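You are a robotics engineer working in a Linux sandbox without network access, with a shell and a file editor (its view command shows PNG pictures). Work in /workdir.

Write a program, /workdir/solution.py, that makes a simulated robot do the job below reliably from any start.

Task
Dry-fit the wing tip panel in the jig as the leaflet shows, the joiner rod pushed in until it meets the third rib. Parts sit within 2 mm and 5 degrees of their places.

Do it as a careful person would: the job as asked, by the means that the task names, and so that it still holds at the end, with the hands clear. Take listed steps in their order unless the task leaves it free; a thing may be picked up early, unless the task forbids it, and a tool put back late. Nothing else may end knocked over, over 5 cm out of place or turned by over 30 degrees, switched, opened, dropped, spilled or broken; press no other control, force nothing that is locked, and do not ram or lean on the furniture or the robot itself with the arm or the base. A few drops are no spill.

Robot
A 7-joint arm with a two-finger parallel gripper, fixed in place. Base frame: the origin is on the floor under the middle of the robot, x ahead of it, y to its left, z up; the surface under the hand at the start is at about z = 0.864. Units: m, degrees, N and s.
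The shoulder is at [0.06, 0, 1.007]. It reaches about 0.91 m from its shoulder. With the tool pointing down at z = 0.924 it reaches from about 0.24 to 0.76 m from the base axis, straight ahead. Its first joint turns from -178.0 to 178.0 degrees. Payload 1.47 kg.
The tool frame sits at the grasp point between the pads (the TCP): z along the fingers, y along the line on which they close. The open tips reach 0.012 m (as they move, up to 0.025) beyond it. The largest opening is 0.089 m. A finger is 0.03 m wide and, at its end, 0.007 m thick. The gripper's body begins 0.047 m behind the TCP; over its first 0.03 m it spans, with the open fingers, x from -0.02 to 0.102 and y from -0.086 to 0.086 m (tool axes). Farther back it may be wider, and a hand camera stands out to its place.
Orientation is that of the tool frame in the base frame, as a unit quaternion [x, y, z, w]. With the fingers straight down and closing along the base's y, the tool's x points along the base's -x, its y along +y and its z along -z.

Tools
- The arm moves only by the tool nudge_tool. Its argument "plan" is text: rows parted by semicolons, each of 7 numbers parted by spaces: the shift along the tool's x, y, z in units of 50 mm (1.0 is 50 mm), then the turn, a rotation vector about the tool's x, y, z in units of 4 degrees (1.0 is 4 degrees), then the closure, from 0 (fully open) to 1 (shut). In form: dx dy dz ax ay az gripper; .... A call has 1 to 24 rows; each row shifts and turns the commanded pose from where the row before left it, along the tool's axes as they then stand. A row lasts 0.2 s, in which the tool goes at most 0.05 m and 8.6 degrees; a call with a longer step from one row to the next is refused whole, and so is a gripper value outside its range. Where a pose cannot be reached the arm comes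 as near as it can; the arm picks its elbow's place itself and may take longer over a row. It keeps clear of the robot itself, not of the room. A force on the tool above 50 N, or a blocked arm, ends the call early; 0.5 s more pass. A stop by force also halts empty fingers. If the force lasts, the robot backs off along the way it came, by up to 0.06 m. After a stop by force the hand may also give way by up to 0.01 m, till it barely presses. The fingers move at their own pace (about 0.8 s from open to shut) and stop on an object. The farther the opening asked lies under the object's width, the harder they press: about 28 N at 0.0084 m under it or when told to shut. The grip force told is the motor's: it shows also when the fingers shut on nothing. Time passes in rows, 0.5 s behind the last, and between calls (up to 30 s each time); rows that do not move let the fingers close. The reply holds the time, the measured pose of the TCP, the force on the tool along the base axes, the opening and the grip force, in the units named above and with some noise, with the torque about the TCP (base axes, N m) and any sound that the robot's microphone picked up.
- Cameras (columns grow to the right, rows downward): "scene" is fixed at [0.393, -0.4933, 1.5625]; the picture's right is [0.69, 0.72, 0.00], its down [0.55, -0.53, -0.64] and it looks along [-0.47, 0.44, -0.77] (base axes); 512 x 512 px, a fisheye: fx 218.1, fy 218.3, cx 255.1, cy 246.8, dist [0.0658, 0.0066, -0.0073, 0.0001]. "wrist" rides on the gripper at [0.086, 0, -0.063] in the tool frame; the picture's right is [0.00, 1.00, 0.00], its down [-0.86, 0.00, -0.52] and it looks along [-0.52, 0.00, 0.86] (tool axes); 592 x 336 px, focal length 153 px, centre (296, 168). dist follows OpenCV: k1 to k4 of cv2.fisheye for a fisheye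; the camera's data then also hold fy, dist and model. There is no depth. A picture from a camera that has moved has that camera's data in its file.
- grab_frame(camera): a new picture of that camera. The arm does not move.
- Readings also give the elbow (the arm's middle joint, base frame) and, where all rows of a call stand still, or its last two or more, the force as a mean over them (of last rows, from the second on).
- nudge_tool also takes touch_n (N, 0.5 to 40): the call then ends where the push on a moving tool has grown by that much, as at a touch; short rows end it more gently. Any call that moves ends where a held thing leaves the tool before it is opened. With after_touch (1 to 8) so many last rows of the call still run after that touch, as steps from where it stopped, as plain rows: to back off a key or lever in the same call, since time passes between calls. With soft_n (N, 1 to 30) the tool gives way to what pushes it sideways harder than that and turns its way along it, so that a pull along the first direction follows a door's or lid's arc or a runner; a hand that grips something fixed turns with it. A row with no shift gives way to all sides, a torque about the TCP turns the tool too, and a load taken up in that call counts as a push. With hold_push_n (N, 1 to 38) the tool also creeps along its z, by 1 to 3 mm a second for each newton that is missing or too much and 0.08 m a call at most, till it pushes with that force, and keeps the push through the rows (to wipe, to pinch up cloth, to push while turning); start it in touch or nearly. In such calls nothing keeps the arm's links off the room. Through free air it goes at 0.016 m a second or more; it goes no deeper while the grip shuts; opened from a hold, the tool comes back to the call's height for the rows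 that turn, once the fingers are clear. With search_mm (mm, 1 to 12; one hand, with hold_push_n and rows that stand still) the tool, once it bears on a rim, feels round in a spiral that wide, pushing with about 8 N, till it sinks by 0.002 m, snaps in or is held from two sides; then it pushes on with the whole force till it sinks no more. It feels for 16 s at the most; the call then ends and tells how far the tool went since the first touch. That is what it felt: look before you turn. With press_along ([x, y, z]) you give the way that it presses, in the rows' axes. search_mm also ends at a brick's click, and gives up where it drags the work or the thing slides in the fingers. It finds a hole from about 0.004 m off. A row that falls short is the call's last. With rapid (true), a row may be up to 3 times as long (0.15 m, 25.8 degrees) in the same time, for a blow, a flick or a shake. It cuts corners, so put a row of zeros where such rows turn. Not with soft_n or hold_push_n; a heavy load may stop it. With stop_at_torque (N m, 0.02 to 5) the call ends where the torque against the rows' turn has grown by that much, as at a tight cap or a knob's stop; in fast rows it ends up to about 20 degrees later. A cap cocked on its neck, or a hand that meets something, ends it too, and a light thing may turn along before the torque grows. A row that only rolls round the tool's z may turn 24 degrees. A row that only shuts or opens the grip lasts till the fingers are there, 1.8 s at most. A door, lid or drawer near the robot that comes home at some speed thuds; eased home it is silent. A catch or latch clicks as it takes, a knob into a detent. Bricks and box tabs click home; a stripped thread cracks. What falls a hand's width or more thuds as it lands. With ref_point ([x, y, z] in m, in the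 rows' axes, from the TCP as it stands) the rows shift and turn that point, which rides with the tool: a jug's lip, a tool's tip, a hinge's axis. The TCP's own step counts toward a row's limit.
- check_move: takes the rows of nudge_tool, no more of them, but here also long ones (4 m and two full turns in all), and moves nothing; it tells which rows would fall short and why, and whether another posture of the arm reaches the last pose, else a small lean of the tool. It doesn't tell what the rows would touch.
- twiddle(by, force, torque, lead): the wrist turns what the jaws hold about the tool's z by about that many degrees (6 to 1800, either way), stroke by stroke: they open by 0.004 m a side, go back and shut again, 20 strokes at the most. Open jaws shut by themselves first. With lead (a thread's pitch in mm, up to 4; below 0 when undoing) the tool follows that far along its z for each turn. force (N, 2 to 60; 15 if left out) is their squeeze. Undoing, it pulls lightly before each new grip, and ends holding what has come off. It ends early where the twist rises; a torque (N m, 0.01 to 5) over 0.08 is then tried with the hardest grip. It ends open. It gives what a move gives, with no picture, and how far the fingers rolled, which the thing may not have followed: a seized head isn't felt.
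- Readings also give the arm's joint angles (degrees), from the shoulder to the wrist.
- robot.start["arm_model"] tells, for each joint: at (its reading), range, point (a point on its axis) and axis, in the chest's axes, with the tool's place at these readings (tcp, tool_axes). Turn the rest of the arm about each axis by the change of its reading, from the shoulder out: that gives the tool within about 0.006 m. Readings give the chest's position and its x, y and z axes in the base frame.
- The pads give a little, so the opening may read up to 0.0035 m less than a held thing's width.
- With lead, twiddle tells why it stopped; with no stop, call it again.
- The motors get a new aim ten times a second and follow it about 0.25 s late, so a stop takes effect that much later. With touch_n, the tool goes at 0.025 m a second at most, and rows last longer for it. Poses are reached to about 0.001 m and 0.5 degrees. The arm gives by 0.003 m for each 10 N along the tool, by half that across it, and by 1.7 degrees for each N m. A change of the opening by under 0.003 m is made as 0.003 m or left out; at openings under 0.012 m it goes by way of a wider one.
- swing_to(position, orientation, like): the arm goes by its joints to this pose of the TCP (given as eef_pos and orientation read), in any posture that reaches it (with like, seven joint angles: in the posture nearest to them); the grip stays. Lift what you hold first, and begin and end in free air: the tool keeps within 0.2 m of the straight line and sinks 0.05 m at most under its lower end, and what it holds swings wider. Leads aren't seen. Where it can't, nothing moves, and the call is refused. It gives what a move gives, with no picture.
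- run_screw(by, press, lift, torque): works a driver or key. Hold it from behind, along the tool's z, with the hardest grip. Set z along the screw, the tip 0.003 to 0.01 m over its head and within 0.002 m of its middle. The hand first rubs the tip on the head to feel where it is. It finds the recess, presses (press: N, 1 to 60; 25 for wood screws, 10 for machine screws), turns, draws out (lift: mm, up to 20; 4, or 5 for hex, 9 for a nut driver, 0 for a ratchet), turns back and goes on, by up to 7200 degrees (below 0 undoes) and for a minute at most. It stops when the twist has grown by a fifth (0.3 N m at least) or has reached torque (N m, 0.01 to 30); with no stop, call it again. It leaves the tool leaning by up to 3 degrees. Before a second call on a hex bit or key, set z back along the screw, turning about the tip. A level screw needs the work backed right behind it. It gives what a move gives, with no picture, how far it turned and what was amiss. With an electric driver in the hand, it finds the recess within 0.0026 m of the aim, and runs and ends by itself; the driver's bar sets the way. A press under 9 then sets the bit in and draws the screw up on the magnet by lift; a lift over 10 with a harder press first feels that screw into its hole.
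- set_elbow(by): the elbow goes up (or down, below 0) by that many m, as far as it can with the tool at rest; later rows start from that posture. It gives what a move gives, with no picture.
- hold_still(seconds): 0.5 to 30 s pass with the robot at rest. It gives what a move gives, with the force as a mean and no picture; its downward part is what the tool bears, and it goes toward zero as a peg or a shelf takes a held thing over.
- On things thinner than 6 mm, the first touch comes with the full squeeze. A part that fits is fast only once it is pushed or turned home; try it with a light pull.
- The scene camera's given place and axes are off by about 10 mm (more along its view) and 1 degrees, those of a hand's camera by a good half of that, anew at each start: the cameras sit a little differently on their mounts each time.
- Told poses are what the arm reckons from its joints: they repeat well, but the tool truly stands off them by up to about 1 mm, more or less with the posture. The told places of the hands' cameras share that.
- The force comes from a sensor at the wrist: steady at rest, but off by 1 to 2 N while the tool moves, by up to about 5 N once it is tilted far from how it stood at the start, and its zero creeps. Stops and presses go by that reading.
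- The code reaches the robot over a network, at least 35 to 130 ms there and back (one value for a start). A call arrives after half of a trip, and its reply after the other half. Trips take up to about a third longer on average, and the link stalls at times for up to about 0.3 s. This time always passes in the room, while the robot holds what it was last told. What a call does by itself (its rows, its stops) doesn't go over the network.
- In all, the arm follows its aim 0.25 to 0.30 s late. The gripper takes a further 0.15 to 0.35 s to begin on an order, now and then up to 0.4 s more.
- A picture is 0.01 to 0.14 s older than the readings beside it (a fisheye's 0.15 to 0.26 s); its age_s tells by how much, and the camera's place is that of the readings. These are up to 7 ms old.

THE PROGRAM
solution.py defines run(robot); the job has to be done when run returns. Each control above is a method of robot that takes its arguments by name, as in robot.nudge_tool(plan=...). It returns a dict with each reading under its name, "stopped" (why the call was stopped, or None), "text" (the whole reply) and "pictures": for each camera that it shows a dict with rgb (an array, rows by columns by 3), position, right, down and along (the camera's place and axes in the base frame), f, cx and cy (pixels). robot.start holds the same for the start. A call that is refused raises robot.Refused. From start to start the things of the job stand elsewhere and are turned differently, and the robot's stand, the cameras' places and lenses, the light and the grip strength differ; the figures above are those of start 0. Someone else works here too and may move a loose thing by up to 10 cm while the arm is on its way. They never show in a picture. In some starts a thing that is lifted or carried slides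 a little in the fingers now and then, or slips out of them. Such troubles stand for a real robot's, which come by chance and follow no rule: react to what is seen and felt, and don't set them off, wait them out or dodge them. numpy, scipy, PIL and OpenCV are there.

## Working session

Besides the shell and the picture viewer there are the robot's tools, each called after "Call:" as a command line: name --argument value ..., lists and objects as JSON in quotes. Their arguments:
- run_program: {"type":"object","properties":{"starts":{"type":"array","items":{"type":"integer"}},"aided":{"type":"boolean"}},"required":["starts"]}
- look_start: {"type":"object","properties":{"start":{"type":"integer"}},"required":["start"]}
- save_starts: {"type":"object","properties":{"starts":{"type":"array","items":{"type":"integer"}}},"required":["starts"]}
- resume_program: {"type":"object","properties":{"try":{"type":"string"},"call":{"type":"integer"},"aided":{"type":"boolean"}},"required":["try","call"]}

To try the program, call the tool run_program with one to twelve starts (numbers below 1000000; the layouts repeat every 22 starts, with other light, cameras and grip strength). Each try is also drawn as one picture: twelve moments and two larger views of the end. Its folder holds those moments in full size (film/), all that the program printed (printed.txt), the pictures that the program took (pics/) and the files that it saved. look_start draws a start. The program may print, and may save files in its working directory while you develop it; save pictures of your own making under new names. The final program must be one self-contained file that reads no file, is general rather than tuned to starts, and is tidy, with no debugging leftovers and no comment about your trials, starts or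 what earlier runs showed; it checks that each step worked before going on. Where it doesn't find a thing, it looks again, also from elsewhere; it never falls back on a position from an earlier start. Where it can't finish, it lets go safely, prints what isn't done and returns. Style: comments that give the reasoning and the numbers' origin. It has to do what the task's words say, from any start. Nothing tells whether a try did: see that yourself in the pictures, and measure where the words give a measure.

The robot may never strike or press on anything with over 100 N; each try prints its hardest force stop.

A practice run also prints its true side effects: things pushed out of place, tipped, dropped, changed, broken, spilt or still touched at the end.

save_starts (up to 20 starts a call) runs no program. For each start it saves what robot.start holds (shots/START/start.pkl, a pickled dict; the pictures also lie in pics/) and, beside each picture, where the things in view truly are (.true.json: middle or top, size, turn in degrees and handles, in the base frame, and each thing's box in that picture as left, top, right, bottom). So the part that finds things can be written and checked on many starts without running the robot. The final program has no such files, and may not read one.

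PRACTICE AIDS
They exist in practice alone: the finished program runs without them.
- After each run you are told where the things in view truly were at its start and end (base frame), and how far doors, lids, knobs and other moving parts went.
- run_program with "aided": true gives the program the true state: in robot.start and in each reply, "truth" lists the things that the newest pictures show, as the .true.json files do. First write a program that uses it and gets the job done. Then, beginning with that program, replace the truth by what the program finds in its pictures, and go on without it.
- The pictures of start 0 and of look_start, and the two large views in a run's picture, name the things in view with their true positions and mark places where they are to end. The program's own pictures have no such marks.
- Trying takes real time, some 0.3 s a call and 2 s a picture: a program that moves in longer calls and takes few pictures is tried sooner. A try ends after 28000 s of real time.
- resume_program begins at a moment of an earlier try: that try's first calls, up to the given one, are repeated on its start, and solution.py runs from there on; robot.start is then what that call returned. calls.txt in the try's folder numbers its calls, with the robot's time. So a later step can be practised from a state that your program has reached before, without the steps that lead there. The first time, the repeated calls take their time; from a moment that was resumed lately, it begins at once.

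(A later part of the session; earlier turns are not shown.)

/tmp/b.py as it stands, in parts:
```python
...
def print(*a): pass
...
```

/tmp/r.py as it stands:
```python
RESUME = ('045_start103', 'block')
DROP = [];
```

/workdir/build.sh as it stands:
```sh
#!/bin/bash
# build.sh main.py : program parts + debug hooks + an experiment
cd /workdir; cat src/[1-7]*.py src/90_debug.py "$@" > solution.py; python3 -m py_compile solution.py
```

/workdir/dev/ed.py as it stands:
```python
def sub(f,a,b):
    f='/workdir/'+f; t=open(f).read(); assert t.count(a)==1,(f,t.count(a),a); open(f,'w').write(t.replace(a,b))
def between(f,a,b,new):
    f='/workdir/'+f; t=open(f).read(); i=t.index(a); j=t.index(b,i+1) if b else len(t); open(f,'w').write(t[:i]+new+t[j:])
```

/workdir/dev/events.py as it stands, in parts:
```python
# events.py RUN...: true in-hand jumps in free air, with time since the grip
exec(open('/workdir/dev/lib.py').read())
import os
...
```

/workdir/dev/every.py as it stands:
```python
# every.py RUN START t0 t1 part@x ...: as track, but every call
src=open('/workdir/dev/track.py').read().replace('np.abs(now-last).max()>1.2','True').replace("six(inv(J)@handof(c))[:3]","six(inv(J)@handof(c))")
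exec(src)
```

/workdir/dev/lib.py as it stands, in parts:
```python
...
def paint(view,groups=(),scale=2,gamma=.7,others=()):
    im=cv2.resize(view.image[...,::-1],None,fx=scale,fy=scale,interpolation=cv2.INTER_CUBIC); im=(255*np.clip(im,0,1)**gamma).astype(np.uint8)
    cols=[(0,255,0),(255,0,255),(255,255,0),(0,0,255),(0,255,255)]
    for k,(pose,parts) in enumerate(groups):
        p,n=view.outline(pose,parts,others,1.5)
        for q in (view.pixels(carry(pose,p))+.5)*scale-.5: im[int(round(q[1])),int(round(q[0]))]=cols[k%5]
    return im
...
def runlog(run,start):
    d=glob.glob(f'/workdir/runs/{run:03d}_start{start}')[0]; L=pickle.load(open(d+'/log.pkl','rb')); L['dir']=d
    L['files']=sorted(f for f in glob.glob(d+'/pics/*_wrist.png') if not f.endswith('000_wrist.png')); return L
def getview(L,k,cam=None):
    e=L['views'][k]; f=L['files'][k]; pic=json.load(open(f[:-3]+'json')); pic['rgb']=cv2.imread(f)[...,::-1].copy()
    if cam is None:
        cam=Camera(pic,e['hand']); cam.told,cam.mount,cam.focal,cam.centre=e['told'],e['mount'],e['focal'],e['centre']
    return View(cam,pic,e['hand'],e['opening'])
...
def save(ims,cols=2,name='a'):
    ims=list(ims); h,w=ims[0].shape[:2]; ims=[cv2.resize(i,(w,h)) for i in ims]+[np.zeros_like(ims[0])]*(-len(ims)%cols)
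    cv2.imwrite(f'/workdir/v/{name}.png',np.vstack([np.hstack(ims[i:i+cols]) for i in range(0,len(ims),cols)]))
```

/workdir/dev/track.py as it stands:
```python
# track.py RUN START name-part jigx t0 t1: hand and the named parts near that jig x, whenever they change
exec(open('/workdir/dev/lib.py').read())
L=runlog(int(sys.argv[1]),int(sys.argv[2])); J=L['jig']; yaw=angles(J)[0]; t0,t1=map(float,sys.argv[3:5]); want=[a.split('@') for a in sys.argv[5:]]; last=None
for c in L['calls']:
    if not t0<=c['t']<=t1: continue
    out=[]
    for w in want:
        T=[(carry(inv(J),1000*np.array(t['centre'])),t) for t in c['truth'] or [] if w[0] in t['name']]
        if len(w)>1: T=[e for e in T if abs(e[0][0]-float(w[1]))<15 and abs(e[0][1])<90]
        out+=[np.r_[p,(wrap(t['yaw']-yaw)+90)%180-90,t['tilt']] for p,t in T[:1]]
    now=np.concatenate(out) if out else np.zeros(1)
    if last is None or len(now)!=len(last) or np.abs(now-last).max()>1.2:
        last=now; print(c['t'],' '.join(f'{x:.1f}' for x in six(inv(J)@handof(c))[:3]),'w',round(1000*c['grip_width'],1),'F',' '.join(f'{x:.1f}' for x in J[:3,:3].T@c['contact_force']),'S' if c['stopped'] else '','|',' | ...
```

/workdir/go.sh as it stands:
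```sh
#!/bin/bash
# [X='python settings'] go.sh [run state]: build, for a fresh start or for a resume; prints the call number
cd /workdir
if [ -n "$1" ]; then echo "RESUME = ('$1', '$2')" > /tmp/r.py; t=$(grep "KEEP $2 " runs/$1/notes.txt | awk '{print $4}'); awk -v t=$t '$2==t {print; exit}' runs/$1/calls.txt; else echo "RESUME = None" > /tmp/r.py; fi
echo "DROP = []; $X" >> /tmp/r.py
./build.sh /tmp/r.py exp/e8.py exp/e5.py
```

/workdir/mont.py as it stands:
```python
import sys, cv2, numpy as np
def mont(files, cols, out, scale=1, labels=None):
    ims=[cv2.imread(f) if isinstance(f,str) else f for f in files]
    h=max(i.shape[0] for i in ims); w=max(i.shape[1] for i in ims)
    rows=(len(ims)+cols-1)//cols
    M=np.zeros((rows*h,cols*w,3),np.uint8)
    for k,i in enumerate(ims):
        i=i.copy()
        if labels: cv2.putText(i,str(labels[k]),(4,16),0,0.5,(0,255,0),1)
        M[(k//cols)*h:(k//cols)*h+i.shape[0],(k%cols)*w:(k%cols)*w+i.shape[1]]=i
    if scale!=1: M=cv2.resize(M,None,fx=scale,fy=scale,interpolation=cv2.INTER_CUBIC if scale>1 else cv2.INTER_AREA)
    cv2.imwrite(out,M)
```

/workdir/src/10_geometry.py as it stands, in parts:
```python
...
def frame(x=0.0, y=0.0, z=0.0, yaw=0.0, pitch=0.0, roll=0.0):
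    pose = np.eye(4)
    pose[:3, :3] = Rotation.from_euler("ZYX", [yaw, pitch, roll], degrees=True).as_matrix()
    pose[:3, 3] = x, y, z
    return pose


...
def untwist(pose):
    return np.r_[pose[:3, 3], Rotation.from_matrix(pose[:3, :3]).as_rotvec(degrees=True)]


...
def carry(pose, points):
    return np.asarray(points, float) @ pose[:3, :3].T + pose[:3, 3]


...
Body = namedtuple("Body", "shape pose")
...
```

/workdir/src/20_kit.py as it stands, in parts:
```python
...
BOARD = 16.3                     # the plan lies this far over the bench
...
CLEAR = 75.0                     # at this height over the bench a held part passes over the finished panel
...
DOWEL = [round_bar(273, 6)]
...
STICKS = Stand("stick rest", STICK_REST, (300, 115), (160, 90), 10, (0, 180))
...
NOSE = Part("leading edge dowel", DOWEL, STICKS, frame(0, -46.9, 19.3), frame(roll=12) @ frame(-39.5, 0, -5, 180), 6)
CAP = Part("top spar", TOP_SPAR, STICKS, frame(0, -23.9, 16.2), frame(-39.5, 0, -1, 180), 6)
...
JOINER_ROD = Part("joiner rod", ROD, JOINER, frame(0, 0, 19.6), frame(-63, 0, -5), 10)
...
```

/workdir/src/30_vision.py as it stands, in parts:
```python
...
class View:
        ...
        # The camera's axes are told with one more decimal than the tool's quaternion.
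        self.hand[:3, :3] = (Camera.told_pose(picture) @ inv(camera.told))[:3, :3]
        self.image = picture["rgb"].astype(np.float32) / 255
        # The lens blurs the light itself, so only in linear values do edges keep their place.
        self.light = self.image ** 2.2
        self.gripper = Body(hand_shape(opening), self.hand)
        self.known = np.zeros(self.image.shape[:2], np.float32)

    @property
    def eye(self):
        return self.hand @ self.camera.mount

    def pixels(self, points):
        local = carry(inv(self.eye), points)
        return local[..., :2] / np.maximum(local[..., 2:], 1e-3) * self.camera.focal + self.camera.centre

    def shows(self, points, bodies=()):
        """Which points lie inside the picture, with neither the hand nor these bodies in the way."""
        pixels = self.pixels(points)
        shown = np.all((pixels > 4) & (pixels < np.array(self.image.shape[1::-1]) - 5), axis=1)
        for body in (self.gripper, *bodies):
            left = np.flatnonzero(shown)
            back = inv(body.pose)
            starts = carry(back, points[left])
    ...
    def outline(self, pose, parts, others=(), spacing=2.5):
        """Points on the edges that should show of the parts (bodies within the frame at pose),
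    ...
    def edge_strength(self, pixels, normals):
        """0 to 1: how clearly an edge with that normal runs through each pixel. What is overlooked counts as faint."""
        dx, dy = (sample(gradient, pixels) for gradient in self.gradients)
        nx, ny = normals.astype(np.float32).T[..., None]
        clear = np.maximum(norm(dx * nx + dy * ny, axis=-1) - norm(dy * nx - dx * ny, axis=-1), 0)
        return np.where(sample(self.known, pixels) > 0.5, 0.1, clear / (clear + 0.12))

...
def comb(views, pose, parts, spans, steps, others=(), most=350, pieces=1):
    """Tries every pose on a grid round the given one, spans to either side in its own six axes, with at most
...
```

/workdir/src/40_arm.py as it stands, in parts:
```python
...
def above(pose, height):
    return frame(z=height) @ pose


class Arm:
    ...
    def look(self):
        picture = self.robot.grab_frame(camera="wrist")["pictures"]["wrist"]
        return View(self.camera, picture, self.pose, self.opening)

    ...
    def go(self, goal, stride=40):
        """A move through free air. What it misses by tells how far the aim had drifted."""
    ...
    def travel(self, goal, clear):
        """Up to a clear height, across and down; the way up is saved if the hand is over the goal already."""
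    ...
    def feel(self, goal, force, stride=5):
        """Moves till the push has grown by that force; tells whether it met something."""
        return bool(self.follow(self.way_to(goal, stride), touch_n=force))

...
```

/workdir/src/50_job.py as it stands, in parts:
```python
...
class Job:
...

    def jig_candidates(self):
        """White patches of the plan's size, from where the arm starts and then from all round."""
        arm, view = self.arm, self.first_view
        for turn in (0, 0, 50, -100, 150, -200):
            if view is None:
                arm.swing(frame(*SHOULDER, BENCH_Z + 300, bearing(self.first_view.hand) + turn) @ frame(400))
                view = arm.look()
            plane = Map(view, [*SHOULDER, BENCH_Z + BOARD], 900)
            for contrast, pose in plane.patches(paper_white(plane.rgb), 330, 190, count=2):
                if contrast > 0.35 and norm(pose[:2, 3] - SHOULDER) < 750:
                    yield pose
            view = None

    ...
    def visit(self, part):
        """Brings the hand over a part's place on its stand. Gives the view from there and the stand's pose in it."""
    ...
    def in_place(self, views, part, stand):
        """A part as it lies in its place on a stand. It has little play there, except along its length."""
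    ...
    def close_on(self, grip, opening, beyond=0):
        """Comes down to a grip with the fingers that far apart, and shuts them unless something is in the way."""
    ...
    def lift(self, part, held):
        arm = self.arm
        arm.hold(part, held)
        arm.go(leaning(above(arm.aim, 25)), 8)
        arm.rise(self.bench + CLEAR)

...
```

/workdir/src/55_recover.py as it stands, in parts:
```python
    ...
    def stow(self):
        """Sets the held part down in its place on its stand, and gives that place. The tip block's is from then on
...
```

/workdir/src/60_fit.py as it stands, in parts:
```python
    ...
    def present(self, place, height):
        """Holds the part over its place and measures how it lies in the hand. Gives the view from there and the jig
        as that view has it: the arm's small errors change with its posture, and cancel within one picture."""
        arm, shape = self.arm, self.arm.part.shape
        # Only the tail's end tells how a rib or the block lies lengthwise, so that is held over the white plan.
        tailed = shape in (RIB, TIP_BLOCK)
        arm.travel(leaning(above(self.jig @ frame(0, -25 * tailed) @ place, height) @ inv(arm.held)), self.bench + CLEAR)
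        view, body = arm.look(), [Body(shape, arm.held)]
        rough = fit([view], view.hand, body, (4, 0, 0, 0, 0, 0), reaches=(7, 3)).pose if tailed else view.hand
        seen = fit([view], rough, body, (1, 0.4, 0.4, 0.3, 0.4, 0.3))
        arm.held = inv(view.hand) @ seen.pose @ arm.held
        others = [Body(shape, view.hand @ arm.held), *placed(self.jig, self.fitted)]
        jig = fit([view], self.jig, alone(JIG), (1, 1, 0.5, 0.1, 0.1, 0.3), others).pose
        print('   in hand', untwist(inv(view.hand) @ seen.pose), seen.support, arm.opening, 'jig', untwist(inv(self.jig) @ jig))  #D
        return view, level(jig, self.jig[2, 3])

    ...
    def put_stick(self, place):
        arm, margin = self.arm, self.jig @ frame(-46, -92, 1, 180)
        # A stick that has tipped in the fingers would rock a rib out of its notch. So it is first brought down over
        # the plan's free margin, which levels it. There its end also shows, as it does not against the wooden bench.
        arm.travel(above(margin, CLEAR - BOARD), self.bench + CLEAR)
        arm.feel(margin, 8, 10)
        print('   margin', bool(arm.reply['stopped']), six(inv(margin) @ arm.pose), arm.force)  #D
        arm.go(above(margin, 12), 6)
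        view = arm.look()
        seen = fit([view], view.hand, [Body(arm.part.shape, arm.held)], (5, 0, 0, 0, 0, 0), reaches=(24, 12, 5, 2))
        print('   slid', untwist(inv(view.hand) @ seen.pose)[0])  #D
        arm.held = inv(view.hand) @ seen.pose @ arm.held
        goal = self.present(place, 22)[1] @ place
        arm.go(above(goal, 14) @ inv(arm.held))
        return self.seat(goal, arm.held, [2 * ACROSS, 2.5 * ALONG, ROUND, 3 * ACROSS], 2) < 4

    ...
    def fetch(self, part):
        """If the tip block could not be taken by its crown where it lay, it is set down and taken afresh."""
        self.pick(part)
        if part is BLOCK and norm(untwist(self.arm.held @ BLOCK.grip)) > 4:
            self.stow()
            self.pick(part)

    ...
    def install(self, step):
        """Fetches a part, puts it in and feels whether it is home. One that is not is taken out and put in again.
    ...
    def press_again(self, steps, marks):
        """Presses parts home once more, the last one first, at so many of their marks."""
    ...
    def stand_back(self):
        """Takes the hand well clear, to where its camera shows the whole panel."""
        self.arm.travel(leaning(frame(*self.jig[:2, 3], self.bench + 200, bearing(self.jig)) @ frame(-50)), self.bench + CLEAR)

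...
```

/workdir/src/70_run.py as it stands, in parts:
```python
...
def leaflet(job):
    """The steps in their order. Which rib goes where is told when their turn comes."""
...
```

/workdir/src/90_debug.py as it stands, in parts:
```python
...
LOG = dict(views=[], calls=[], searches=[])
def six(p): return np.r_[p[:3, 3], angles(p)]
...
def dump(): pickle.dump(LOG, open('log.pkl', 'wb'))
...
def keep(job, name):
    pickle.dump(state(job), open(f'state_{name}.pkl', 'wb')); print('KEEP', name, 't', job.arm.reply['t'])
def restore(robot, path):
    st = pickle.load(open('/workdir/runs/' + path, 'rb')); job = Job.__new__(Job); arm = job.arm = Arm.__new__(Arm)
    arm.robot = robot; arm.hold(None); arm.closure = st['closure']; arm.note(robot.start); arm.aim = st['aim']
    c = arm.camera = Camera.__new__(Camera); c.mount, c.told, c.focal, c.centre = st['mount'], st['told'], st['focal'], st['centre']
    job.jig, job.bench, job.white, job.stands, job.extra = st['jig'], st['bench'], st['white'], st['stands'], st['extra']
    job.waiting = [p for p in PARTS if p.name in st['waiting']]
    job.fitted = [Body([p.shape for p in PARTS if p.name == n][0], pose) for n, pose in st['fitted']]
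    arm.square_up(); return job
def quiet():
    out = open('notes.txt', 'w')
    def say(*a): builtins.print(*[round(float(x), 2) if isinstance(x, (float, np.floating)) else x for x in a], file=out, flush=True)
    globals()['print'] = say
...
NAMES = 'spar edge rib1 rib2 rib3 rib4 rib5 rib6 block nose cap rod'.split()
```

```bash
cd /workdir; python3 dev/carry.py 30 33 34 35 36 37 39 40 45 2>&1 | cut -c1-190; python3 dev/every.py 45 103 1064 1085 dowel 'top spar' 'stick rest'
```

```text
30 46 slotted main spar t 56.6 at [-50.68   0.11  -0.49] max [ 0.34  0.23 -2.5 ] t 58.0 w 0.0027 | end [ 1.22 -0.06 -1.59] endw 0.0167
30 46 slotted main spar t 140.7 at [-141.97   -1.41    9.39] max [ 0.33  1.31 -5.08] t 152.6 w 0.0181 | end [ 0.12  0.68 -4.78] endw 0.0267
30 46 slotted main spar t 272.5 at [-133.29   -0.47    0.99] max [ 1.3  -0.15 -5.99] t 280.1 w 0.0181 | end [ 0.7  -0.96  0.1 ] endw 0.0273
34 40 slotted main spar t 62.6 at [-50.35  -0.05  -0.42] max [ 0.65 -0.16 -5.15] t 65.1 w 0.0028 | end [ 0.65 -0.16 -5.15] endw 0.0168
35 51 carbon joiner rod t 710.6 at [62.54 -0.47  7.5 ] max [-0.51  1.05  2.81] t 739.2 w 0.0096 | end [-0.51  1.05  2.81] endw 0.0204
35 53 carbon joiner rod t 755.4 at [62.23  0.87  6.85] max [ 0.94 -0.87  2.61] t 784.8 w 0.0099 | end [ 0.94 -0.87  2.61] endw 0.0211
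35 60 carbon joiner rod t 632.4 at [63.09  0.68  6.19] max [-0.44 -1.27  2.44] t 661.7 w 0.0099 | end [-0.44 -1.27  2.44] endw 0.0211
36 53 carbon joiner rod t 684.4 at [61.73  0.63  5.49] max [ 0.9  -1.19  2.72] t 708.9 w 0.0099 | end [ 0.53 -0.86  2.81] endw 0.0218
36 61 carbon joiner rod t 715.9 at [63.53  0.31  8.67] max [-2.12 -0.19  1.46] t 743.4 w 0.0099 | end [-1.58 -0.02  1.8 ] endw 0.0204
37 64 carbon joiner rod t 759.9 at [63.21  0.79  6.26] max [-0.5  -1.29  4.28] t 806.0 w 0.0099 | end [-0.52 -0.66  4.29] endw 0.0204
37 65 notched trailing edge t 99.1 at [49.25  0.88  5.81] max [ 0.68 -0.16 -2.73] t 106.5 w 0.026 | end [ 0.62 -0.46 -1.78] endw 0.0367
37 67 carbon joiner rod t 782.5 at [62.79  0.98  6.32] max [ 0.73 -2.24  1.56] t 810.8 w 0.01 | end [ 0.73 -2.24  1.56] endw 0.0212
37 68 carbon joiner rod t 674.8 at [62.22  0.06  6.99] max [ 0.98 -0.82  2.26] t 701.8 w 0.0101 | end [ 0.98 -0.82  2.26] endw 0.0203
37 69 carbon joiner rod t 630.1 at [62.89 -0.99  6.27] max [1.65 0.99 2.4 ] t 656.7 w 0.0099 | end [1.65 0.99 2.4 ] endw 0.0218
37 72 slotted main spar t 58.4 at [-50.58  -0.16  -0.2 ] max [ 0.25 -0.63 -2.44] t 62.5 w 0.0029 | end [ 0.32 -0.16 -1.23] endw 0.0139
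37 72 notched trailing edge t 101.9 at [49.83 -0.35  5.94] max [-0.35 -0.22 -9.26] t 106.2 w 0.0259 | end [ 0.38 -0.01 -1.38] endw 0.0372
37 72 carbon joiner rod t 720.7 at [62.77 -0.82  7.34] max [-0.38  1.66  2.24] t 751.0 w 0.0101 | end [-0.38  1.66  2.24] endw 0.0216
39 75 carbon joiner rod t 792.3 at [63.45 -0.66  7.76] max [-0.46  0.91 -2.76] t 801.8 w 0.0096 | end [ 0.1   0.77 -1.26] endw 0.0203
39 76 carbon joiner rod t 806.4 at [63.53 -1.01  7.2 ] max [-1.02  2.44  0.66] t 821.8 w 0.01 | end [-0.55  1.62  0.68] endw 0.0212
39 79 carbon joiner rod t 769.6 at [62.52 -0.46  5.69] max [0.34 0.2  2.58] t 794.1 w 0.0101 | end [0.11 0.84 2.45] endw 0.0203
39 80 carbon joiner rod t 740.5 at [61.47 -0.21  6.41] max [2.56 0.52 2.2 ] t 766.2 w 0.01 | end [2.56 0.52 2.2 ] endw 0.0211
39 83 carbon joiner rod t 789.9 at [63.51  0.96  7.87] max [-1.   -0.33  3.23] t 821.9 w 0.0101 | end [-1.   -0.33  3.23] endw 0.0204
39 84 carbon joiner rod t 766.2 at [62.84  0.59  5.49] max [ 0.15 -0.66  3.01] t 797.9 w 0.0096 | end [ 0.15 -0.66  3.01] endw 0.0204
39 85 carbon joiner rod t 867.5 at [63.07  0.21  6.36] max [-0.34  0.41  3.27] t 895.0 w 0.0101 | end [-0.34  0.41  3.27] endw 0.0205
40 87 slotted main spar t 63.9 at [-51.47   0.09  -0.62] max [-0.14 -0.38 -3.02] t 76.8 w 0.0027 | end [-0.57 -0.26 -1.18] endw 0.0139
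40 89 square top spar t 1095.0 at [ 0.91 -0.37  8.7 ] max [-1.06  0.08  3.8 ] t 1104.2 w 0.0059 | end [-1.06  0.08  3.8 ] endw 0.0147
40 92 carbon joiner rod t 1069.4 at [63.58 -1.09  8.3 ] max [0.75 1.94 3.33] t 1099.8 w 0.01 | end [0.75 1.94 3.33] endw 0.0212
45 94 carbon joiner rod t 1202.1 at [62.9  1.7  6.3] max [-0.78 -3.59  0.74] t 1219.6 w 0.0099 | end [-1.06 -3.29  0.38] endw 0.0212
45 99 carbon joiner rod t 1729.6 at [62.16 -0.14  7.19] max [0.59 0.6  2.61] t 1756.5 w 0.0099 | end [0.59 0.6  2.61] endw 0.0217
45 102 carbon joiner rod t 1197.0 at [63.64 -0.32  6.81] max [-1.07 -0.07  3.66] t 1228.6 w 0.0101 | end [-1.07 -0.07  3.66] endw 0.0212
45 103 slotted main spar t 66.9 at [-48.96  -0.35   0.01] max [-0.22 -0.6  -3.49] t 70.5 w 0.0029 | end [ 0.34 -0.17 -1.59] endw 0.014
45 103 leading edge dowel t 1071.2 at [-37.02  -0.71  -9.14] max [-1.57  0.04 11.52] t 1075.7 w 0.006 | end [-1.57  0.04 11.52] endw 0.0169
1064.0 -56.9 -221.5 25.6 -179.6 0.1 -12.2 w 16.9 F 0.8 0.2 -0.1  | -19.3 -221.8 2.7 1.0 13.0 | -18.6 -198.4 2.7 1.0 0.0 | -19.3 -176.5 -7.3 1.0 0.0
1065.8 -56.6 -221.6 -2.9 -179.7 0.1 -12.1 w 16.9 F 0.6 0.3 -0.3  | -19.3 -221.8 2.7 1.0 13.0 | -18.6 -198.4 2.7 1.0 0.0 | -19.3 -176.5 -7.3 1.0 0.0
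1067.6 -56.6 -221.6 -2.8 -179.7 0.1 -12.2 w 5.7 F 0.5 0.4 -0.1  | -19.3 -221.8 2.7 0.0 14.0 | -18.6 -198.4 2.7 1.0 0.0 | -19.3 -176.5 -7.3 0.0 0.0
1068.9 -56.7 -221.4 22.1 -179.7 0.1 -12.2 w 5.7 F 0.5 0.4 -0.4  | -19.3 -221.8 27.7 0.0 14.0 | -18.6 -198.4 2.7 1.0 0.0 | -19.3 -176.5 -7.3 0.0 0.0
1069.7 -56.9 -221.7 58.6 -179.7 0.1 -12.2 w 6.0 F 0.6 0.1 -0.3  | -20.7 -218.9 49.7 4.0 21.0 | -18.6 -198.4 2.7 1.0 0.0 | -19.3 -176.5 -7.3 0.0 0.0
1071.2 -50.0 -73.4 57.8 -179.9 0.1 -0.1 w 6.0 F 0.3 0.0 -0.4  | -12.9 -72.6 48.7 0.0 31.0 | -18.6 -198.4 2.7 1.0 0.0 | -19.3 -176.5 -7.3 0.0 0.0
1072.9 -49.7 -74.3 30.4 180.0 0.1 -0.0 w 6.0 F 0.8 -0.2 0.2  | -11.5 -74.0 26.7 0.0 27.0 | -18.6 -198.4 2.7 1.0 0.0 | -19.3 -176.5 -7.3 0.0 0.0
1073.8 -49.6 -74.9 22.5 179.6 0.8 -0.1 w 6.0 F 0.4 0.8 0.4  | -11.5 -74.0 20.7 0.0 26.0 | -18.6 -198.4 2.7 1.0 0.0 | -19.3 -176.5 -7.3 0.0 0.0
1075.7 -50.1 -74.3 9.8 179.5 0.8 0.1 w 6.0 F 0.4 0.2 0.9 S | -11.5 -74.0 12.7 0.0 26.0 | -18.6 -198.4 2.7 1.0 0.0 | -19.3 -176.5 -7.3 0.0 0.0
1077.3 -50.1 -74.2 9.8 179.5 0.8 0.1 w 16.9 F 0.5 0.1 -0.2  | -12.2 -73.3 12.7 0.0 30.0 | -18.6 -198.4 2.7 1.0 0.0 | -19.3 -176.5 -7.3 0.0 0.0
1078.5 -49.9 -74.5 34.8 179.5 0.8 -0.1 w 16.9 F 0.7 0.3 -0.6  | -12.2 -73.3 12.7 0.0 30.0 | -18.6 -198.4 2.7 1.0 0.0 | -19.3 -176.5 -7.3 0.0 0.0
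1079.3 -49.9 -74.5 34.4 179.5 0.8 0.1 w 16.9 F 0.7 0.4 -0.6  | -12.2 -73.3 12.7 0.0 30.0 | -18.6 -198.4 2.7 1.0 0.0 | -19.3 -176.5 -7.3 0.0 0.0
1080.1 -49.7 -74.5 58.0 179.5 0.8 0.1 w 16.9 F 0.6 0.0 -0.7  | -12.2 -73.3 12.7 0.0 30.0 | -18.6 -198.4 2.7 1.0 0.0 | -19.3 -176.5 -7.3 0.0 0.0
1081.6 -100.0 -71.5 58.8 -179.7 -0.3 -11.8 w 0.0 F 0.6 0.3 -0.2  | -12.2 -73.3 12.7 0.0 30.0 | -18.6 -198.4 2.7 1.0 0.0 | -19.3 -176.5 -7.3 0.0 0.0
1083.3 -100.0 -71.3 30.1 -179.8 -0.1 -11.7 w 0.0 F 0.6 0.4 -0.3  | -12.2 -73.3 12.7 0.0 30.0 | -18.6 -198.4 2.7 1.0 0.0 | -19.3 -176.5 -7.3 0.0 0.0
```

```bash
cd /workdir; cat > /tmp/t.py <<'E'
exec(open('/workdir/dev/lib.py').read())
L=runlog(51,103); ims=[]
for k,true in ((1,-37.99),(3,-49.17)):
    v=getview(L,k); held=inv(NOSE.grip); body=[Body(DOWEL,held)]
    for most in (350,):
        p,s=comb([v],v.hand,body,(16,0,0,0,0,0),0.5)
        print(k,'true',true+39.5,'comb',untwist(inv(v.hand)@p)[0],s)
    pts,nr=v.outline(v.hand,body); print(len(pts), (np.abs(nr[:,1])>.7).sum())
    sc=[]
    for dx in np.arange(-16,16.1,1):
        pose=v.hand@frame(dx); pts,nr=v.outline(pose,body,spacing=1); e=np.abs(carry(inv(held),pts)[:,0])>136
        sc.append(v.edge_strength(v.pixels(carry(pose,pts[e]))[None],nr[e]).mean() if e.any() else 0)
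    print(np.array(sc))
    ims.append(paint(v,[(p,body)],scale=2))
save(ims,1)
E
python3 /tmp/t.py
```

```text
1 true 1.509999999999998 comb 0.5 0.3395721912384033
136 15
[0.06 0.06 0.06 0.06 0.06 0.09 0.1  0.1  0.1  0.1  0.1  0.09 0.1  0.11 0.1  0.09 0.24 0.31 0.1  0.1  0.11 0.11 0.1  0.1  0.1  0.27 0.26 0.26 0.26 0.27 0.27 0.26 0.26]
3 true -9.670000000000002 comb -11.000000000000085 0.3749084174633026
145 15
[0.07 0.07 0.07 0.08 0.1  0.42 0.2  0.13 0.13 0.13 0.12 0.12 0.12 0.12 0.12 0.12 0.11 0.11 0.12 0.13 0.13 0.13 0.13 0.14 0.14 0.31 0.32 0.3  0.3  0.27 0.27 0.27 0.26]
```

View /workdir/v/a.png

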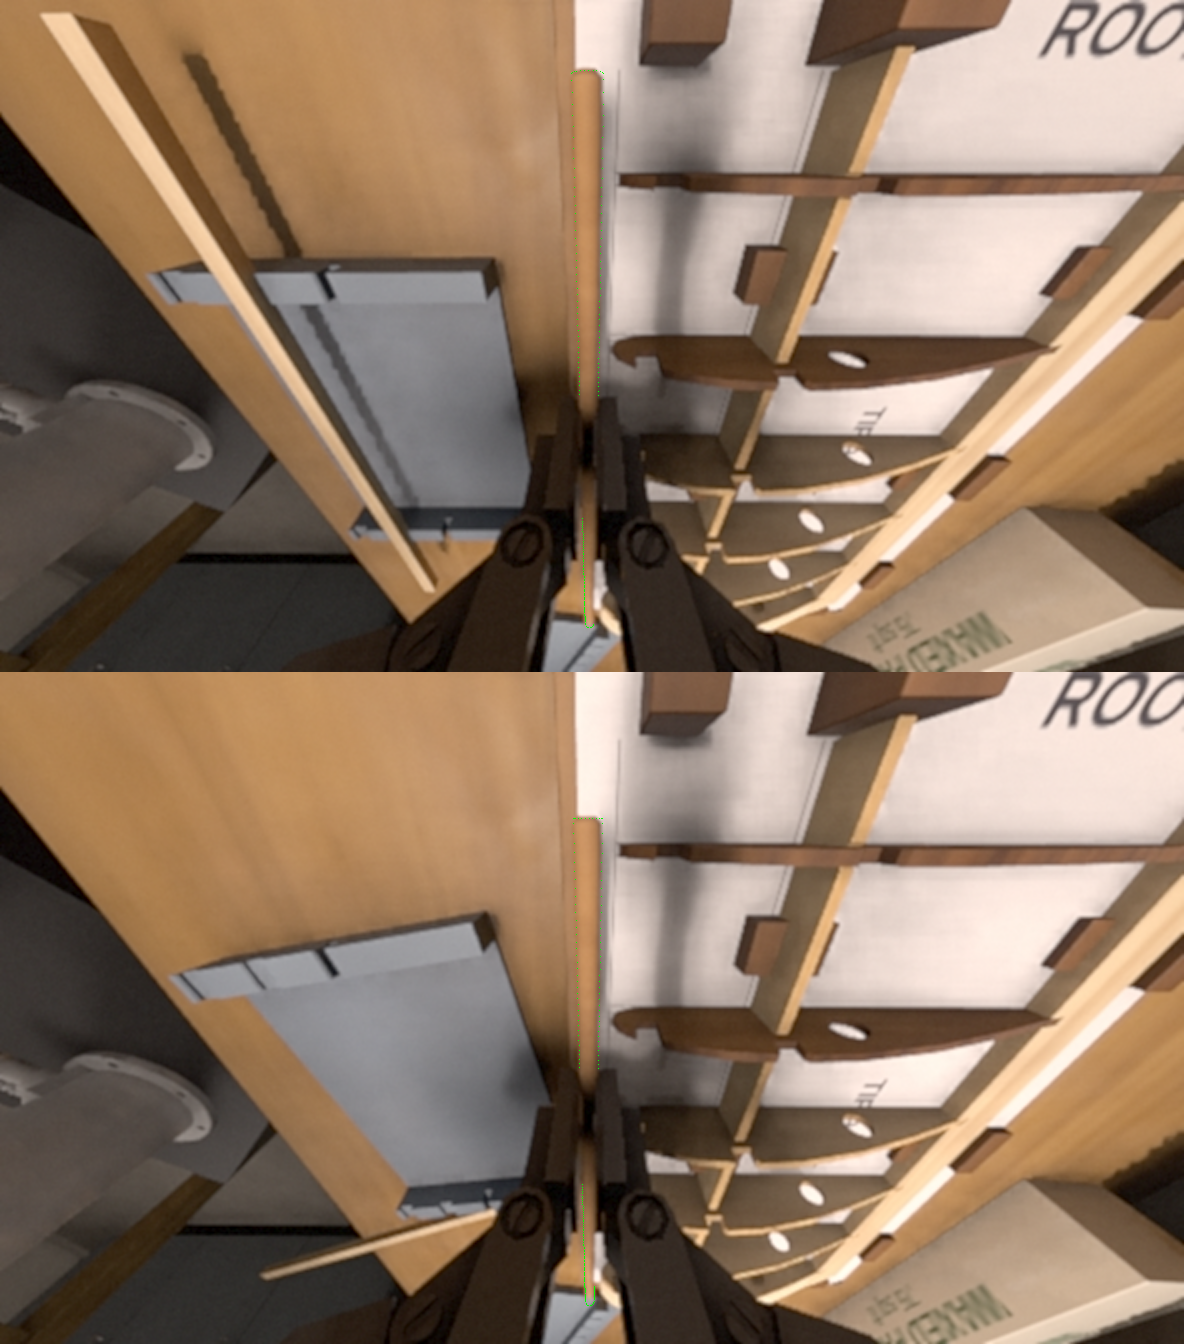

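```bash
cd /workdir; grep -c "self.bench + CLEAR" src/*.py; sed -i 's/self\.bench + CLEAR/self.clear/g' src/[5-7]*.py; cat > /tmp/e.py <<'E'
exec(open('/workdir/dev/ed.py').read())
sub('src/50_job.py','''    def jig_candidates(self):
''','''    @property
    def clear(self):
        """The height at which the hand crosses the bench. A stick that slips tips by up to 30 degrees, and gets room for that."""
        part = self.arm.part
        return self.bench + CLEAR + (50 if part and part.stand is STICKS else 0)

    def jig_candidates(self):
''')
between('src/60_fit.py','''        arm.travel(above(margin, CLEAR - BOARD), self.clear)
''','''        goal = self.present(place, 22)[1] @ place
''','''        arm.travel(above(margin, self.clear - margin[2, 3]), self.clear)
        arm.feel(margin, 8, 10)
        print('   margin', bool(arm.reply['stopped']), six(inv(margin) @ arm.pose), arm.force)  #D
        arm.go(above(margin, 12), 6)
        view = arm.look()
        slid, _ = comb([view], view.hand, [Body(arm.part.shape, arm.held)], (14, 0, 0, 0, 0, 0), 0.5, pieces=8)
        print('   slid', untwist(inv(view.hand) @ slid)[0], _)  #D
        arm.held = inv(view.hand) @ slid @ arm.held
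''')
E
cat dev/ed.py; python3 /tmp/e.py; sed -n '/def put_stick/,/def thread/p' src/60_fit.py; grep -n CLEAR src/*.py
```

```text
src/10_geometry.py:0
src/20_kit.py:0
src/30_vision.py:0
src/40_arm.py:0
src/50_job.py:6
src/55_recover.py:7
src/60_fit.py:6
src/70_run.py:0
src/90_debug.py:0
def sub(f,a,b):
    f='/workdir/'+f; t=open(f).read(); assert t.count(a)==1,(f,t.count(a),a); open(f,'w').write(t.replace(a,b))
def between(f,a,b,new):
    f='/workdir/'+f; t=open(f).read(); i=t.index(a); j=t.index(b,i+1) if b else len(t); open(f,'w').write(t[:i]+new+t[j:])
    def put_stick(self, place):
        arm, margin = self.arm, self.jig @ frame(-46, -92, 1, 180)
        # A stick that has tipped in the fingers would rock a rib out of its notch. So it is first brought down over
        # the plan's free margin, which levels it. There its end also shows, as it does not against the wooden bench.
        arm.travel(above(margin, self.clear - margin[2, 3]), self.clear)
        arm.feel(margin, 8, 10)
        print('   margin', bool(arm.reply['stopped']), six(inv(margin) @ arm.pose), arm.force)  #D
        arm.go(above(margin, 12), 6)
        view = arm.look()
        slid, _ = comb([view], view.hand, [Body(arm.part.shape, arm.held)], (14, 0, 0, 0, 0, 0), 0.5, pieces=8)
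        print('   slid', untwist(inv(view.hand) @ slid)[0], _)  #D
        arm.held = inv(view.hand) @ slid @ arm.held
        goal = self.present(place, 22)[1] @ place
        arm.go(above(goal, 14) @ inv(arm.held))
        return self.seat(goal, arm.held, [2 * ACROSS, 2.5 * ALONG, ROUND, 3 * ACROSS], 2) < 4

    def thread(self, tip, face, lever):
src/20_kit.py:11:CLEAR = 75.0                     # at this height over the bench a held part passes over the finished panel
src/50_job.py:20:        return self.bench + CLEAR + (50 if part and part.stand is STICKS else 0)
src/50_job.py:145:        arm.travel(leaning(unwound(above(rough, CLEAR))), self.clear)
```

```bash
cd /workdir; cat exp/e5.py; cat exp/e8.py | head -40
```

```text
def run(robot):
    quiet()
    job = restore(robot, RESUME[0] + f'/state_{RESUME[1]}.pkl') if RESUME else Job(robot); arm = job.arm
    try:
        if not RESUME: job.survey(); keep(job, 'survey')
        LOG['jig'] = job.jig; done = []; drops(job) if 'drops' in globals() else 0
        for name, step in zip(NAMES, leaflet(job)):
            if len(done) >= len(job.fitted):
                if not job.install(step): print('PRESS AGAIN'); job.press_again(done[1:], 2)
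                elif step.part in (NOSE, JOINER_ROD): job.press_again(done[1:], 1)
                keep(job, name)
            done.append(step)
            if name == globals().get('LAST'): break
        else: job.stand_back(); print('FINAL'); builtins.print('finished')
    except Exception as e: print(traceback.format_exc()); builtins.print(repr(e))
    dump()
def drops(job):
    random.seed(int(job.white.sum() * 1e6))
    todo = list(DROP) if isinstance(DROP, (list, tuple)) else random.sample(NAMES, DROP); print('WILL DROP', todo)
    lift = job.lift
    def bad(part, held):
        name = NAMES[len(job.fitted)]
        if name not in todo: return lift(part, held)
        todo.remove(name); arm = job.arm; u = random.uniform; arm.hold(part, held)
        arm.go(leaning(above(arm.aim, 25)), 8)
        thin = part.width < 4
        arm.go(leaning(above(arm.aim, u(5, 25)) @ frame(u(-4, 4), u(-6, 6) if thin else u(-2, 2), 0, u(-4, 4), 0, u(-12, 12) * (thin or part is BLOCK))), 8)
        arm.hold(None); arm.grip(part.width + 14); arm.closure = 1; arm.part, arm.held, arm.width = part, held, part.width
        arm.rise(job.bench + CLEAR); arm.grip(0)
    job.lift = bad
```

```bash
cd /workdir; cat > exp/e10.py <<'E'
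def run(robot):
    quiet()
    job = restore(robot, RESUME[0] + f'/state_{RESUME[1]}.pkl'); arm = job.arm; LOG['jig'] = job.jig
    class Stop(Exception): pass
    present = job.present
    def stop(*a): raise Stop()
    def grab(part, x, pitch):
        view, stand = job.visit(part); pose = job.in_place([view], part, stand).pose
        grip = pose @ part.grip; pivot = frame(0, 0, 5)
        job.close_on(grip @ frame(x) @ pivot @ frame(pitch=pitch) @ inv(pivot), 17)
        job.waiting.remove(part); job.lift(part, inv(part.grip))
        print('CASE', part.name, x, pitch, 't', arm.reply['t'])
    try:
        job.present = stop
        for part, x, pitch in ((NOSE, -7, 0), (NOSE, 0, 12), (CAP, -5, 0), (CAP, 5, 8)):
            grab(part, x, pitch)
            try: job.put_stick(None)
            except (Stop, Trouble) as e: print('   ->', repr(e), six(arm.held))
            job.stow()
        job.present = present; fetch = job.fetch; todo = {NOSE.name: (4, 22), CAP.name: (-3, 20)}
        job.fetch = lambda part: grab(part, *todo.pop(part.name)) if part.name in todo else fetch(part)
        done = []
        for name, step in zip(NAMES, leaflet(job)):
            if len(done) >= len(job.fitted):
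                if not job.install(step): print('PRESS AGAIN'); job.press_again(done[1:], 2)
                elif step.part in (NOSE, JOINER_ROD): job.press_again(done[1:], 1)
                keep(job, name)
            done.append(step)
        job.stand_back(); print('FINAL'); builtins.print('finished')
    except Exception as e: print(traceback.format_exc()); builtins.print(repr(e))
    dump()
E
./go.sh 045_start103 block; ./build.sh /tmp/r.py exp/e10.py
```

```text
664 1054.8 s nudge_tool
```

Call:
resume_program --try "045_start103" --call 664 --aided true

```text
start 103: the program ran to its end; ended at 1585 s after 371 calls; force stops 0; side effects: none; picture: runs/052_start103/film.png
truly, at the start (base frame, m): slotted main spar middle [0.237, 0.378, 0.884], turned -44.0 degrees; notched trailing edge middle [0.261, 0.402, 0.886], turned -44.0 degrees; bored root rib middle [0.515, 0.133, 0.886], turned -61.0 degrees; bored root rib middle [0.474, 0.207, 0.886], turned -61.0 degrees; outer rib middle [0.461, 0.231, 0.886], turned -61.0 degrees; outer rib middle [0.488, 0.182, 0.886], turned -61.0 degrees; outer rib middle [0.502, 0.158, 0.886], turned -61.0 degrees; outer rib middle [0.529, 0.109, 0.886], turned -61.0 degrees; slotted tip block middle [0.174, 0.71, 0.877], turned -123.0 degrees; leading edge dowel middle [0.204, 0.344, 0.883], turned -44.0 degrees; square top spar middle [0.221, 0.361, 0.883], turned -44.0 degrees; carbon joiner rod middle [0.038, 0.619, 0.884], turned -20.0 degrees; stick rest middle [0.236, 0.376, 0.873], turned -44.0 degrees
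truly, at the end (base frame, m): slotted main spar middle [0.35, 0.463, 0.889], turned -45.0 degrees; notched trailing edge middle [0.426, 0.538, 0.884], turned -45.0 degrees; bored root rib middle [0.314, 0.533, 0.893], turned -45.0 degrees; bored root rib middle [0.279, 0.568, 0.893], turned -45.0 degrees; outer rib middle [0.35, 0.498, 0.893], turned -45.0 degrees; outer rib middle [0.385, 0.463, 0.893], turned -45.0 degrees; outer rib middle [0.42, 0.427, 0.893], turned -45.0 degrees; outer rib middle [0.456, 0.392, 0.893], turned -45.0 degrees; slotted tip block middle [0.462, 0.381, 0.893], turned -45.0 degrees; leading edge dowel middle [0.314, 0.443, 0.893], turned -45.0 degrees; square top spar middle [0.343, 0.469, 0.904], turned -45.0 degrees; carbon joiner rod middle [0.302, 0.544, 0.892], turned 135.0 degrees; stick rest middle [0.236, 0.377, 0.873], turned -45.0 degrees; wing panel leaflet middle [0.578, 0.616, 1.179], turned -45.0 degrees; waxed paper carton middle [0.65, 0.467, 0.889], turned -51.0 degrees; rib holder middle [0.492, 0.17, 0.872], turned -61.0 degrees
finished
```

```bash
cd /workdir; grep -v elbow runs/052_start103/notes.txt | cut -c1-170 | sed -n 1,75p; cat > /tmp/t.py <<'E'
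exec(open('/workdir/dev/lib.py').read())
L=runlog(52,103); J=L['jig']
for k,e in enumerate(L['views']):
    h=inv(J)@e['hand']
    if abs(h[1,3]+92)<2 and h[2,3]<16:
        c=L['calls'][e['call']-1]
        for t in c['truth']:
            if 'dowel' in t['name'] or 'top spar' in t['name']:
                q=carry(inv(e['hand']),1000*np.array(t['centre']))
                if abs(q[1])<4: print(k,c['t'],t['name'],q+[39.5,0,0])
E
python3 /tmp/t.py
```

```text
leading edge dowel stand [ 0.56  0.42 -0.24  0.14 -0.11  0.24] 0.65
   part [ 0.99 -0.42 -0.27 -0.44  0.17  0.  ] 0.62
   grip 5.7 [ 0.7 -0.2 -0.2] [-0.47  0.39  0.24  0.32  0.07 -0.09]
CASE leading edge dowel -7 0 t 1069.5
   margin False [-0.24  0.24 -0.1   0.09  0.26  0.02] [0.5 0.  0. ]
   slid 8.5 0.28
   -> Stop() [-31.  -0.   5. 180.   0. -12.]
    down True -0.5 [-0.52 -0.11 -0.49 -0.08 -0.34 -0.01] [0.64 0.21 0.9 ]
leading edge dowel stand [-0.11  0.47 -0.19  0.08 -0.07  0.2 ] 0.66
   part [-0.01  0.13 -0.4  -0.22  0.16  0.  ] 0.52
   grip 6.0 [ 0.7 -0.3 -0.3] [-0.23 -0.2   0.06  0.12  0.08 -0.21]
CASE leading edge dowel 0 12 t 1108.1
   margin False [-0.27 -0.11 -0.6  -0.27  0.32 -0.13] [ 0.5 -0.9  0.2]
   slid 0.0 0.29
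   -> Stop() [-39.5  -0.    5.  180.    0.  -12. ]
    down True 1.5 [ 0.47 -0.18  1.54 -0.1  -0.02  0.31] [ 0.42 -0.15 -0.6 ]
top spar stand [-0.69  0.37  0.03 -0.08 -0.13  0.08] 0.81
   part [ 0.14 -0.01  0.16  0.02  0.29 -0.  ] 1.0
   grip 6.5 [ 0.7 -0.5 -0.4] [ 0.38 -0.3  -0.16  0.12  0.    0.  ]
CASE top spar -5 0 t 1145.2
   margin False [ 0.14  0.13 -0.5  -0.16  0.04  0.11] [ 0.4 -0.3 -0.3]
   slid 4.5 0.56
   -> Stop() [ -35.   -0.    1. -180.    0.    0.]
    down True 1.3 [-0.15  0.38  1.29 -0.26  0.02 -0.22] [ 0.64  0.21 -0.6 ]
top spar stand [-0.23 -0.11  0.22 -0.3  -0.01 -0.22] 0.75
   part [ 0.23 -0.03  0.19 -0.02  0.24 -0.  ] 1.0
   grip 6.5 [ 0.4  0.  -0.5] [-0.31  0.04  0.16 -0.03  0.07  0.03]
CASE top spar 5 8 t 1182.5
   margin False [-0.19  0.62  0.5  -0.12  0.47 -0.07] [0.2 0.3 1.4]
   slid -4.0 0.53
   -> Stop() [ -43.5   -0.     1.  -180.     0.     0. ]
    down True 3.9 [ 0.37 -0.3   3.87 -0.19  0.17 -0.03] [ 0.35  0.21 -0.4 ]
      sweep [0.  1.5 0.  0.  0.  0. ] [] [ 0.64  0.07 -0.6 ]
    down True 2.0 [ 0.79 -0.45  1.97 -0.19  0.17 -0.03] [ 0.42  0.14 -0.5 ]
leading edge dowel stand [ 0.94 -0.02 -0.93 -0.12 -0.2   0.33] 0.65
   part [ 0.19 -0.62 -0.29 -0.51  0.29  0.  ] 0.64
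   grip 6.0 [ 0.6 -0.3 -0.5] [-0.66  0.73  0.22  0.12  0.2   0.07]
CASE leading edge dowel 4 22 t 1228.4
   margin False [ 0.19  0.19 -0.5   0.09  0.41  0.08] [-0.1  0.5  0.8]
   slid -4.0 0.32
   in hand [ 0.47 -0.03 -0.1  -0.01  0.01  0.16] 0.73 6.0 jig [ 0.38 -0.26 -0.34  0.02 -0.01  0.  ]
    down True 1.5 [-0.26 -0.08  1.51  0.19 -0.34  0.05] [0.42 0.   0.7 ]
   press (-100, -78, 15.6)
    down True -0.4 [-0.24 -0.02 -0.43  0.13 -0.2   0.06] [ 0.64 -0.07  0.9 ]
   press (100, -78, 15.6)
    down True -1.2 [-0.04 -0.24 -1.22 -0.17 -0.06 -0.03] [0.85 0.28 0.1 ]
   heights [-0.4 -1.2]
   press (145, -28, 26.9)
    down True -1.8 [-0.09  0.26 -1.82 -0.17 -0.06 -0.03] [ 0.92 -0.07  0.4 ]
   press (125, 45, 11.7)
    down True 3.7 [ 0.24 -0.62  3.68 -0.17 -0.06 -0.03] [ 0.49  0.07 -0.4 ]
      sweep [1.5 0.  0.  0.  0.  0. ] [] [ 0.28  0.   -0.1 ]
    down True -1.3 [ 0.1  -0.06 -1.32 -0.17 -0.06 -0.03] [ 0.42 -0.14  0.3 ]
   press (75, 45, 11.7)
    down True 3.4 [ 0.32  0.07  3.38 -0.17 -0.06 -0.03] [ 0.49 -0.07 -0.2 ]
      sweep [1.5 0.  0.  0.  0.  0. ] [] [ 0.49  0.21 -0.4 ]
    down True -1.2 [-0.04  0.   -1.22 -0.17 -0.06 -0.03] [0.57 0.   0.4 ]
   press (25, 45, 11.7)
    down True -0.9 [ 0.54 -0.51 -0.92 -0.17 -0.06 -0.03] [ 0.78 -0.21  0.4 ]
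   press (-25, 45, 11.7)
    down True -0.9 [ 0.05 -0.38 -0.92 -0.17 -0.06 -0.03] [ 0.21  0.21 -0.2 ]
   press (-75, 45, 11.7)
    down True -0.9 [ 0.62  0.25 -0.92 -0.17 -0.06 -0.03] [0.57 0.   0.2 ]
   press (-125, 45, 11.7)
    down True -1.0 [-0.17  0.47 -1.03 -0.12 -0.18  0.07] [0.21 0.21 0.4 ]
   press (-100, 75, 3.7)
    down True -1.2 [ 0.51 -0.56 -1.22 -0.17 -0.06 -0.03] [ 0.85 -0.85  0.7 ]
KEEP nose t 1342.4
top spar stand [-0.63 -0.37  0.3   0.04  0.05 -0.03] 0.79
   part [ 0.67  0.04  0.27  0.03  0.13 -0.  ] 1.0
   grip 6.5 [ 0.3 -0.2 -0.4] [-0.1  -0.06 -0.86 -0.08  0.03  0.24]
CASE top spar -3 20 t 1358.1
   margin True [-0.43 -0.36  6.3  -0.16  0.53 -0.22] [-0.2 -0.4  2.3]
   slid 5.0 0.4
   in hand [-0.14  0.03  0.71  0.01 -0.68 -0.16] 0.65 6.5 jig [ 0.02 -0.01 -0.09 -0.06 -0.06  0.06]
1 1077.0 leading edge dowel [ 8.7  -0.47  3.95]
3 1117.1 leading edge dowel [ 1.76 -0.91  2.81]
5 1154.1 square top spar [ 4.88 -1.17  3.65]
7 1191.6 square top spar [-3.27 -0.84  2.79]
9 1236.0 leading edge dowel [-2.85 -1.2   2.74]
12 1366.2 square top spar [ 4.79 -0.76  3.07]
```

```bash
cd /workdir; grep -v elbow runs/052_start103/notes.txt | cut -c1-170 | sed -n 75,100p; python3 dev/every.py 52 103 1357 1378 'top spar@120' 'top spar@-120'; python3 - <<'E'
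exec(open('/workdir/dev/lib.py').read())
L=runlog(52,103)
for c in L['calls']:
    if 1362<c['t']<1366 and c['stopped']: print(c['text'][:600])
E
```

```text
   in hand [-0.14  0.03  0.71  0.01 -0.68 -0.16] 0.65 6.5 jig [ 0.02 -0.01 -0.09 -0.06 -0.06  0.06]
    down True 11.3 [ 0.62 -0.35 11.3   0.15  0.    0.13] [ 0.49 -0.07 -0.5 ]
      sweep [0. 2. 0. 0. 0. 0.] [] [ 0.28 -0.57 -0.2 ]
    down True 6.6 [-0.13  0.48  6.64  0.11  0.11  0.13] [ 0.5   0.07 -0.6 ]
      sweep [2.5 0.  0.  0.  0.  0. ] [] [ 0.07  0.21 -0.5 ]
    down True 3.8 [0.86 0.2  3.84 0.11 0.11 0.13] [ 0.35  0.21 -0.6 ]
      sweep [0. 0. 0. 0. 0. 1.] [] [ 0.71  0.14 -0.3 ]
    down True 2.3 [ 0.24  0.36  2.27  0.2  -0.1  -0.13] [0.28 0.14 0.  ]
      sweep [0. 3. 0. 0. 0. 0.] [np.float64(1.1), np.float64(-1.3)] [ 0.21 -0.35  0.9 ]
    down False -0.8 [ 0.83 -0.35 -0.78  0.18 -0.36 -0.23] [ 0.07 -0.07  1.9 ]
   press (-100, -40, 26.6)
    down True -0.6 [-0.37  0.2  -0.63 -0.11  0.08 -0.01] [0.35 0.64 0.2 ]
   press (100, -40, 26.6)
    down True -0.5 [ 0.26  0.09 -0.52 -0.15  0.19 -0.  ] [0.28 0.42 0.3 ]
   heights [-0.6 -0.5]
KEEP cap t 1420.0
   spotted joiner rest []
   spotted joiner rest []
   spotted joiner rest [0.43 0.46 0.76]
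joiner rod stand [-0.41  0.34 -0.47  0.06  0.1  -0.03] 0.8
   part [ 0.16  0.02 -0.02 -0.03 -0.1  -0.  ] 0.94
   grip 9.9 [ 0.6  0.  -0.1] [ 0.11  0.18  0.19 -0.21  0.25  0.07]
    plan True -2.88 [ 0.64  0.78 -0.5 ]
    peck 0.0 0.0 [  6.72 -10.89  12.27  -0.01   0.05   0.12] [ 0.42  0.28 -0.7 ]
    eased True [-247.84  -10.87    4.2    -0.01    0.15    0.06] [ 0.42  0.28 -0.6 ]
    eased True [-209.23  -11.14    4.1    -0.01    0.15    0.06] [0.07 0.49 0.  ]
1357.0 -53.3 -198.5 24.2 -179.8 20.0 0.2 w 6.5 F 0.6 0.1 -0.6  | 
1358.1 -52.6 -198.6 108.5 -179.8 20.1 -0.0 w 6.5 F 0.5 0.2 -0.6  | 
1359.3 -46.7 -91.6 109.1 180.0 0.2 -0.2 w 6.5 F 0.1 -0.3 -0.4  | 
1360.2 -45.4 -91.6 108.4 180.0 0.2 -0.2 w 6.5 F 0.4 0.4 -0.5  | 
1365.3 -45.6 -91.6 7.3 179.8 0.5 -0.2 w 6.5 F 0.1 -0.4 2.3 S | 
1366.2 -45.5 -92.3 12.7 180.0 -0.1 -0.1 w 6.5 F 0.3 0.0 -0.5  | 
1367.5 -45.4 -92.1 108.5 180.0 -0.1 -0.1 w 6.5 F 0.4 0.1 -0.5  | 
1368.4 -45.1 -35.5 108.6 180.0 -0.0 -0.1 w 6.5 F 0.1 0.2 -0.1  | 
1369.3 -44.9 -34.8 107.9 180.0 -0.0 -0.1 w 6.5 F 0.6 0.0 -0.6  | 
1372.6 -44.8 -34.5 41.5 180.0 -0.0 -0.1 w 6.5 F 0.4 0.3 -0.4  | 
1373.5 -45.4 -35.2 32.3 -179.8 0.8 -0.1 w 6.5 F 0.3 -0.4 -0.3  | 
1374.7 -44.5 -35.4 30.6 -179.7 0.7 -0.2 w 6.5 F 0.5 -0.1 -0.5 S | 
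1375.5 -44.7 -34.7 29.3 -179.9 0.7 -0.2 w 6.5 F 0.1 -0.8 -0.4  | 
1376.9 -45.7 -33.5 29.5 180.0 0.6 -0.0 w 6.5 F 0.4 -2.0 -0.3  | 
t: 1365.3
eef_pos: [0.2772, 0.4547, 0.9126]
orientation: [0.384, 0.923, 0.0, 0.005]
contact_force: [-0.2, -0.4, 2.3]
torque: [-0.04, -0.11, -0.06]
grip_width: 0.0065
grasp_force: 27.4
joint angles: [41.0, 10.6, 25.0, 114.4, -6.1, 56.2, -65.8]
elbow: [0.1222, 0.083, 1.2859]
joints allow a turn about the tool's z of: [240.0, -110.0]
chest position: [0.0, -0.0001, 1.007]
chest axes: [[1.0, 0.0, 0.0], [0.0, 1.0, 0.0], [0.0, 0.0, 1.0]]
stopped in row 11: the force on the tool changed by as much as was asked; the commanded pose now lies on the row's line, as far along as the tool got
```

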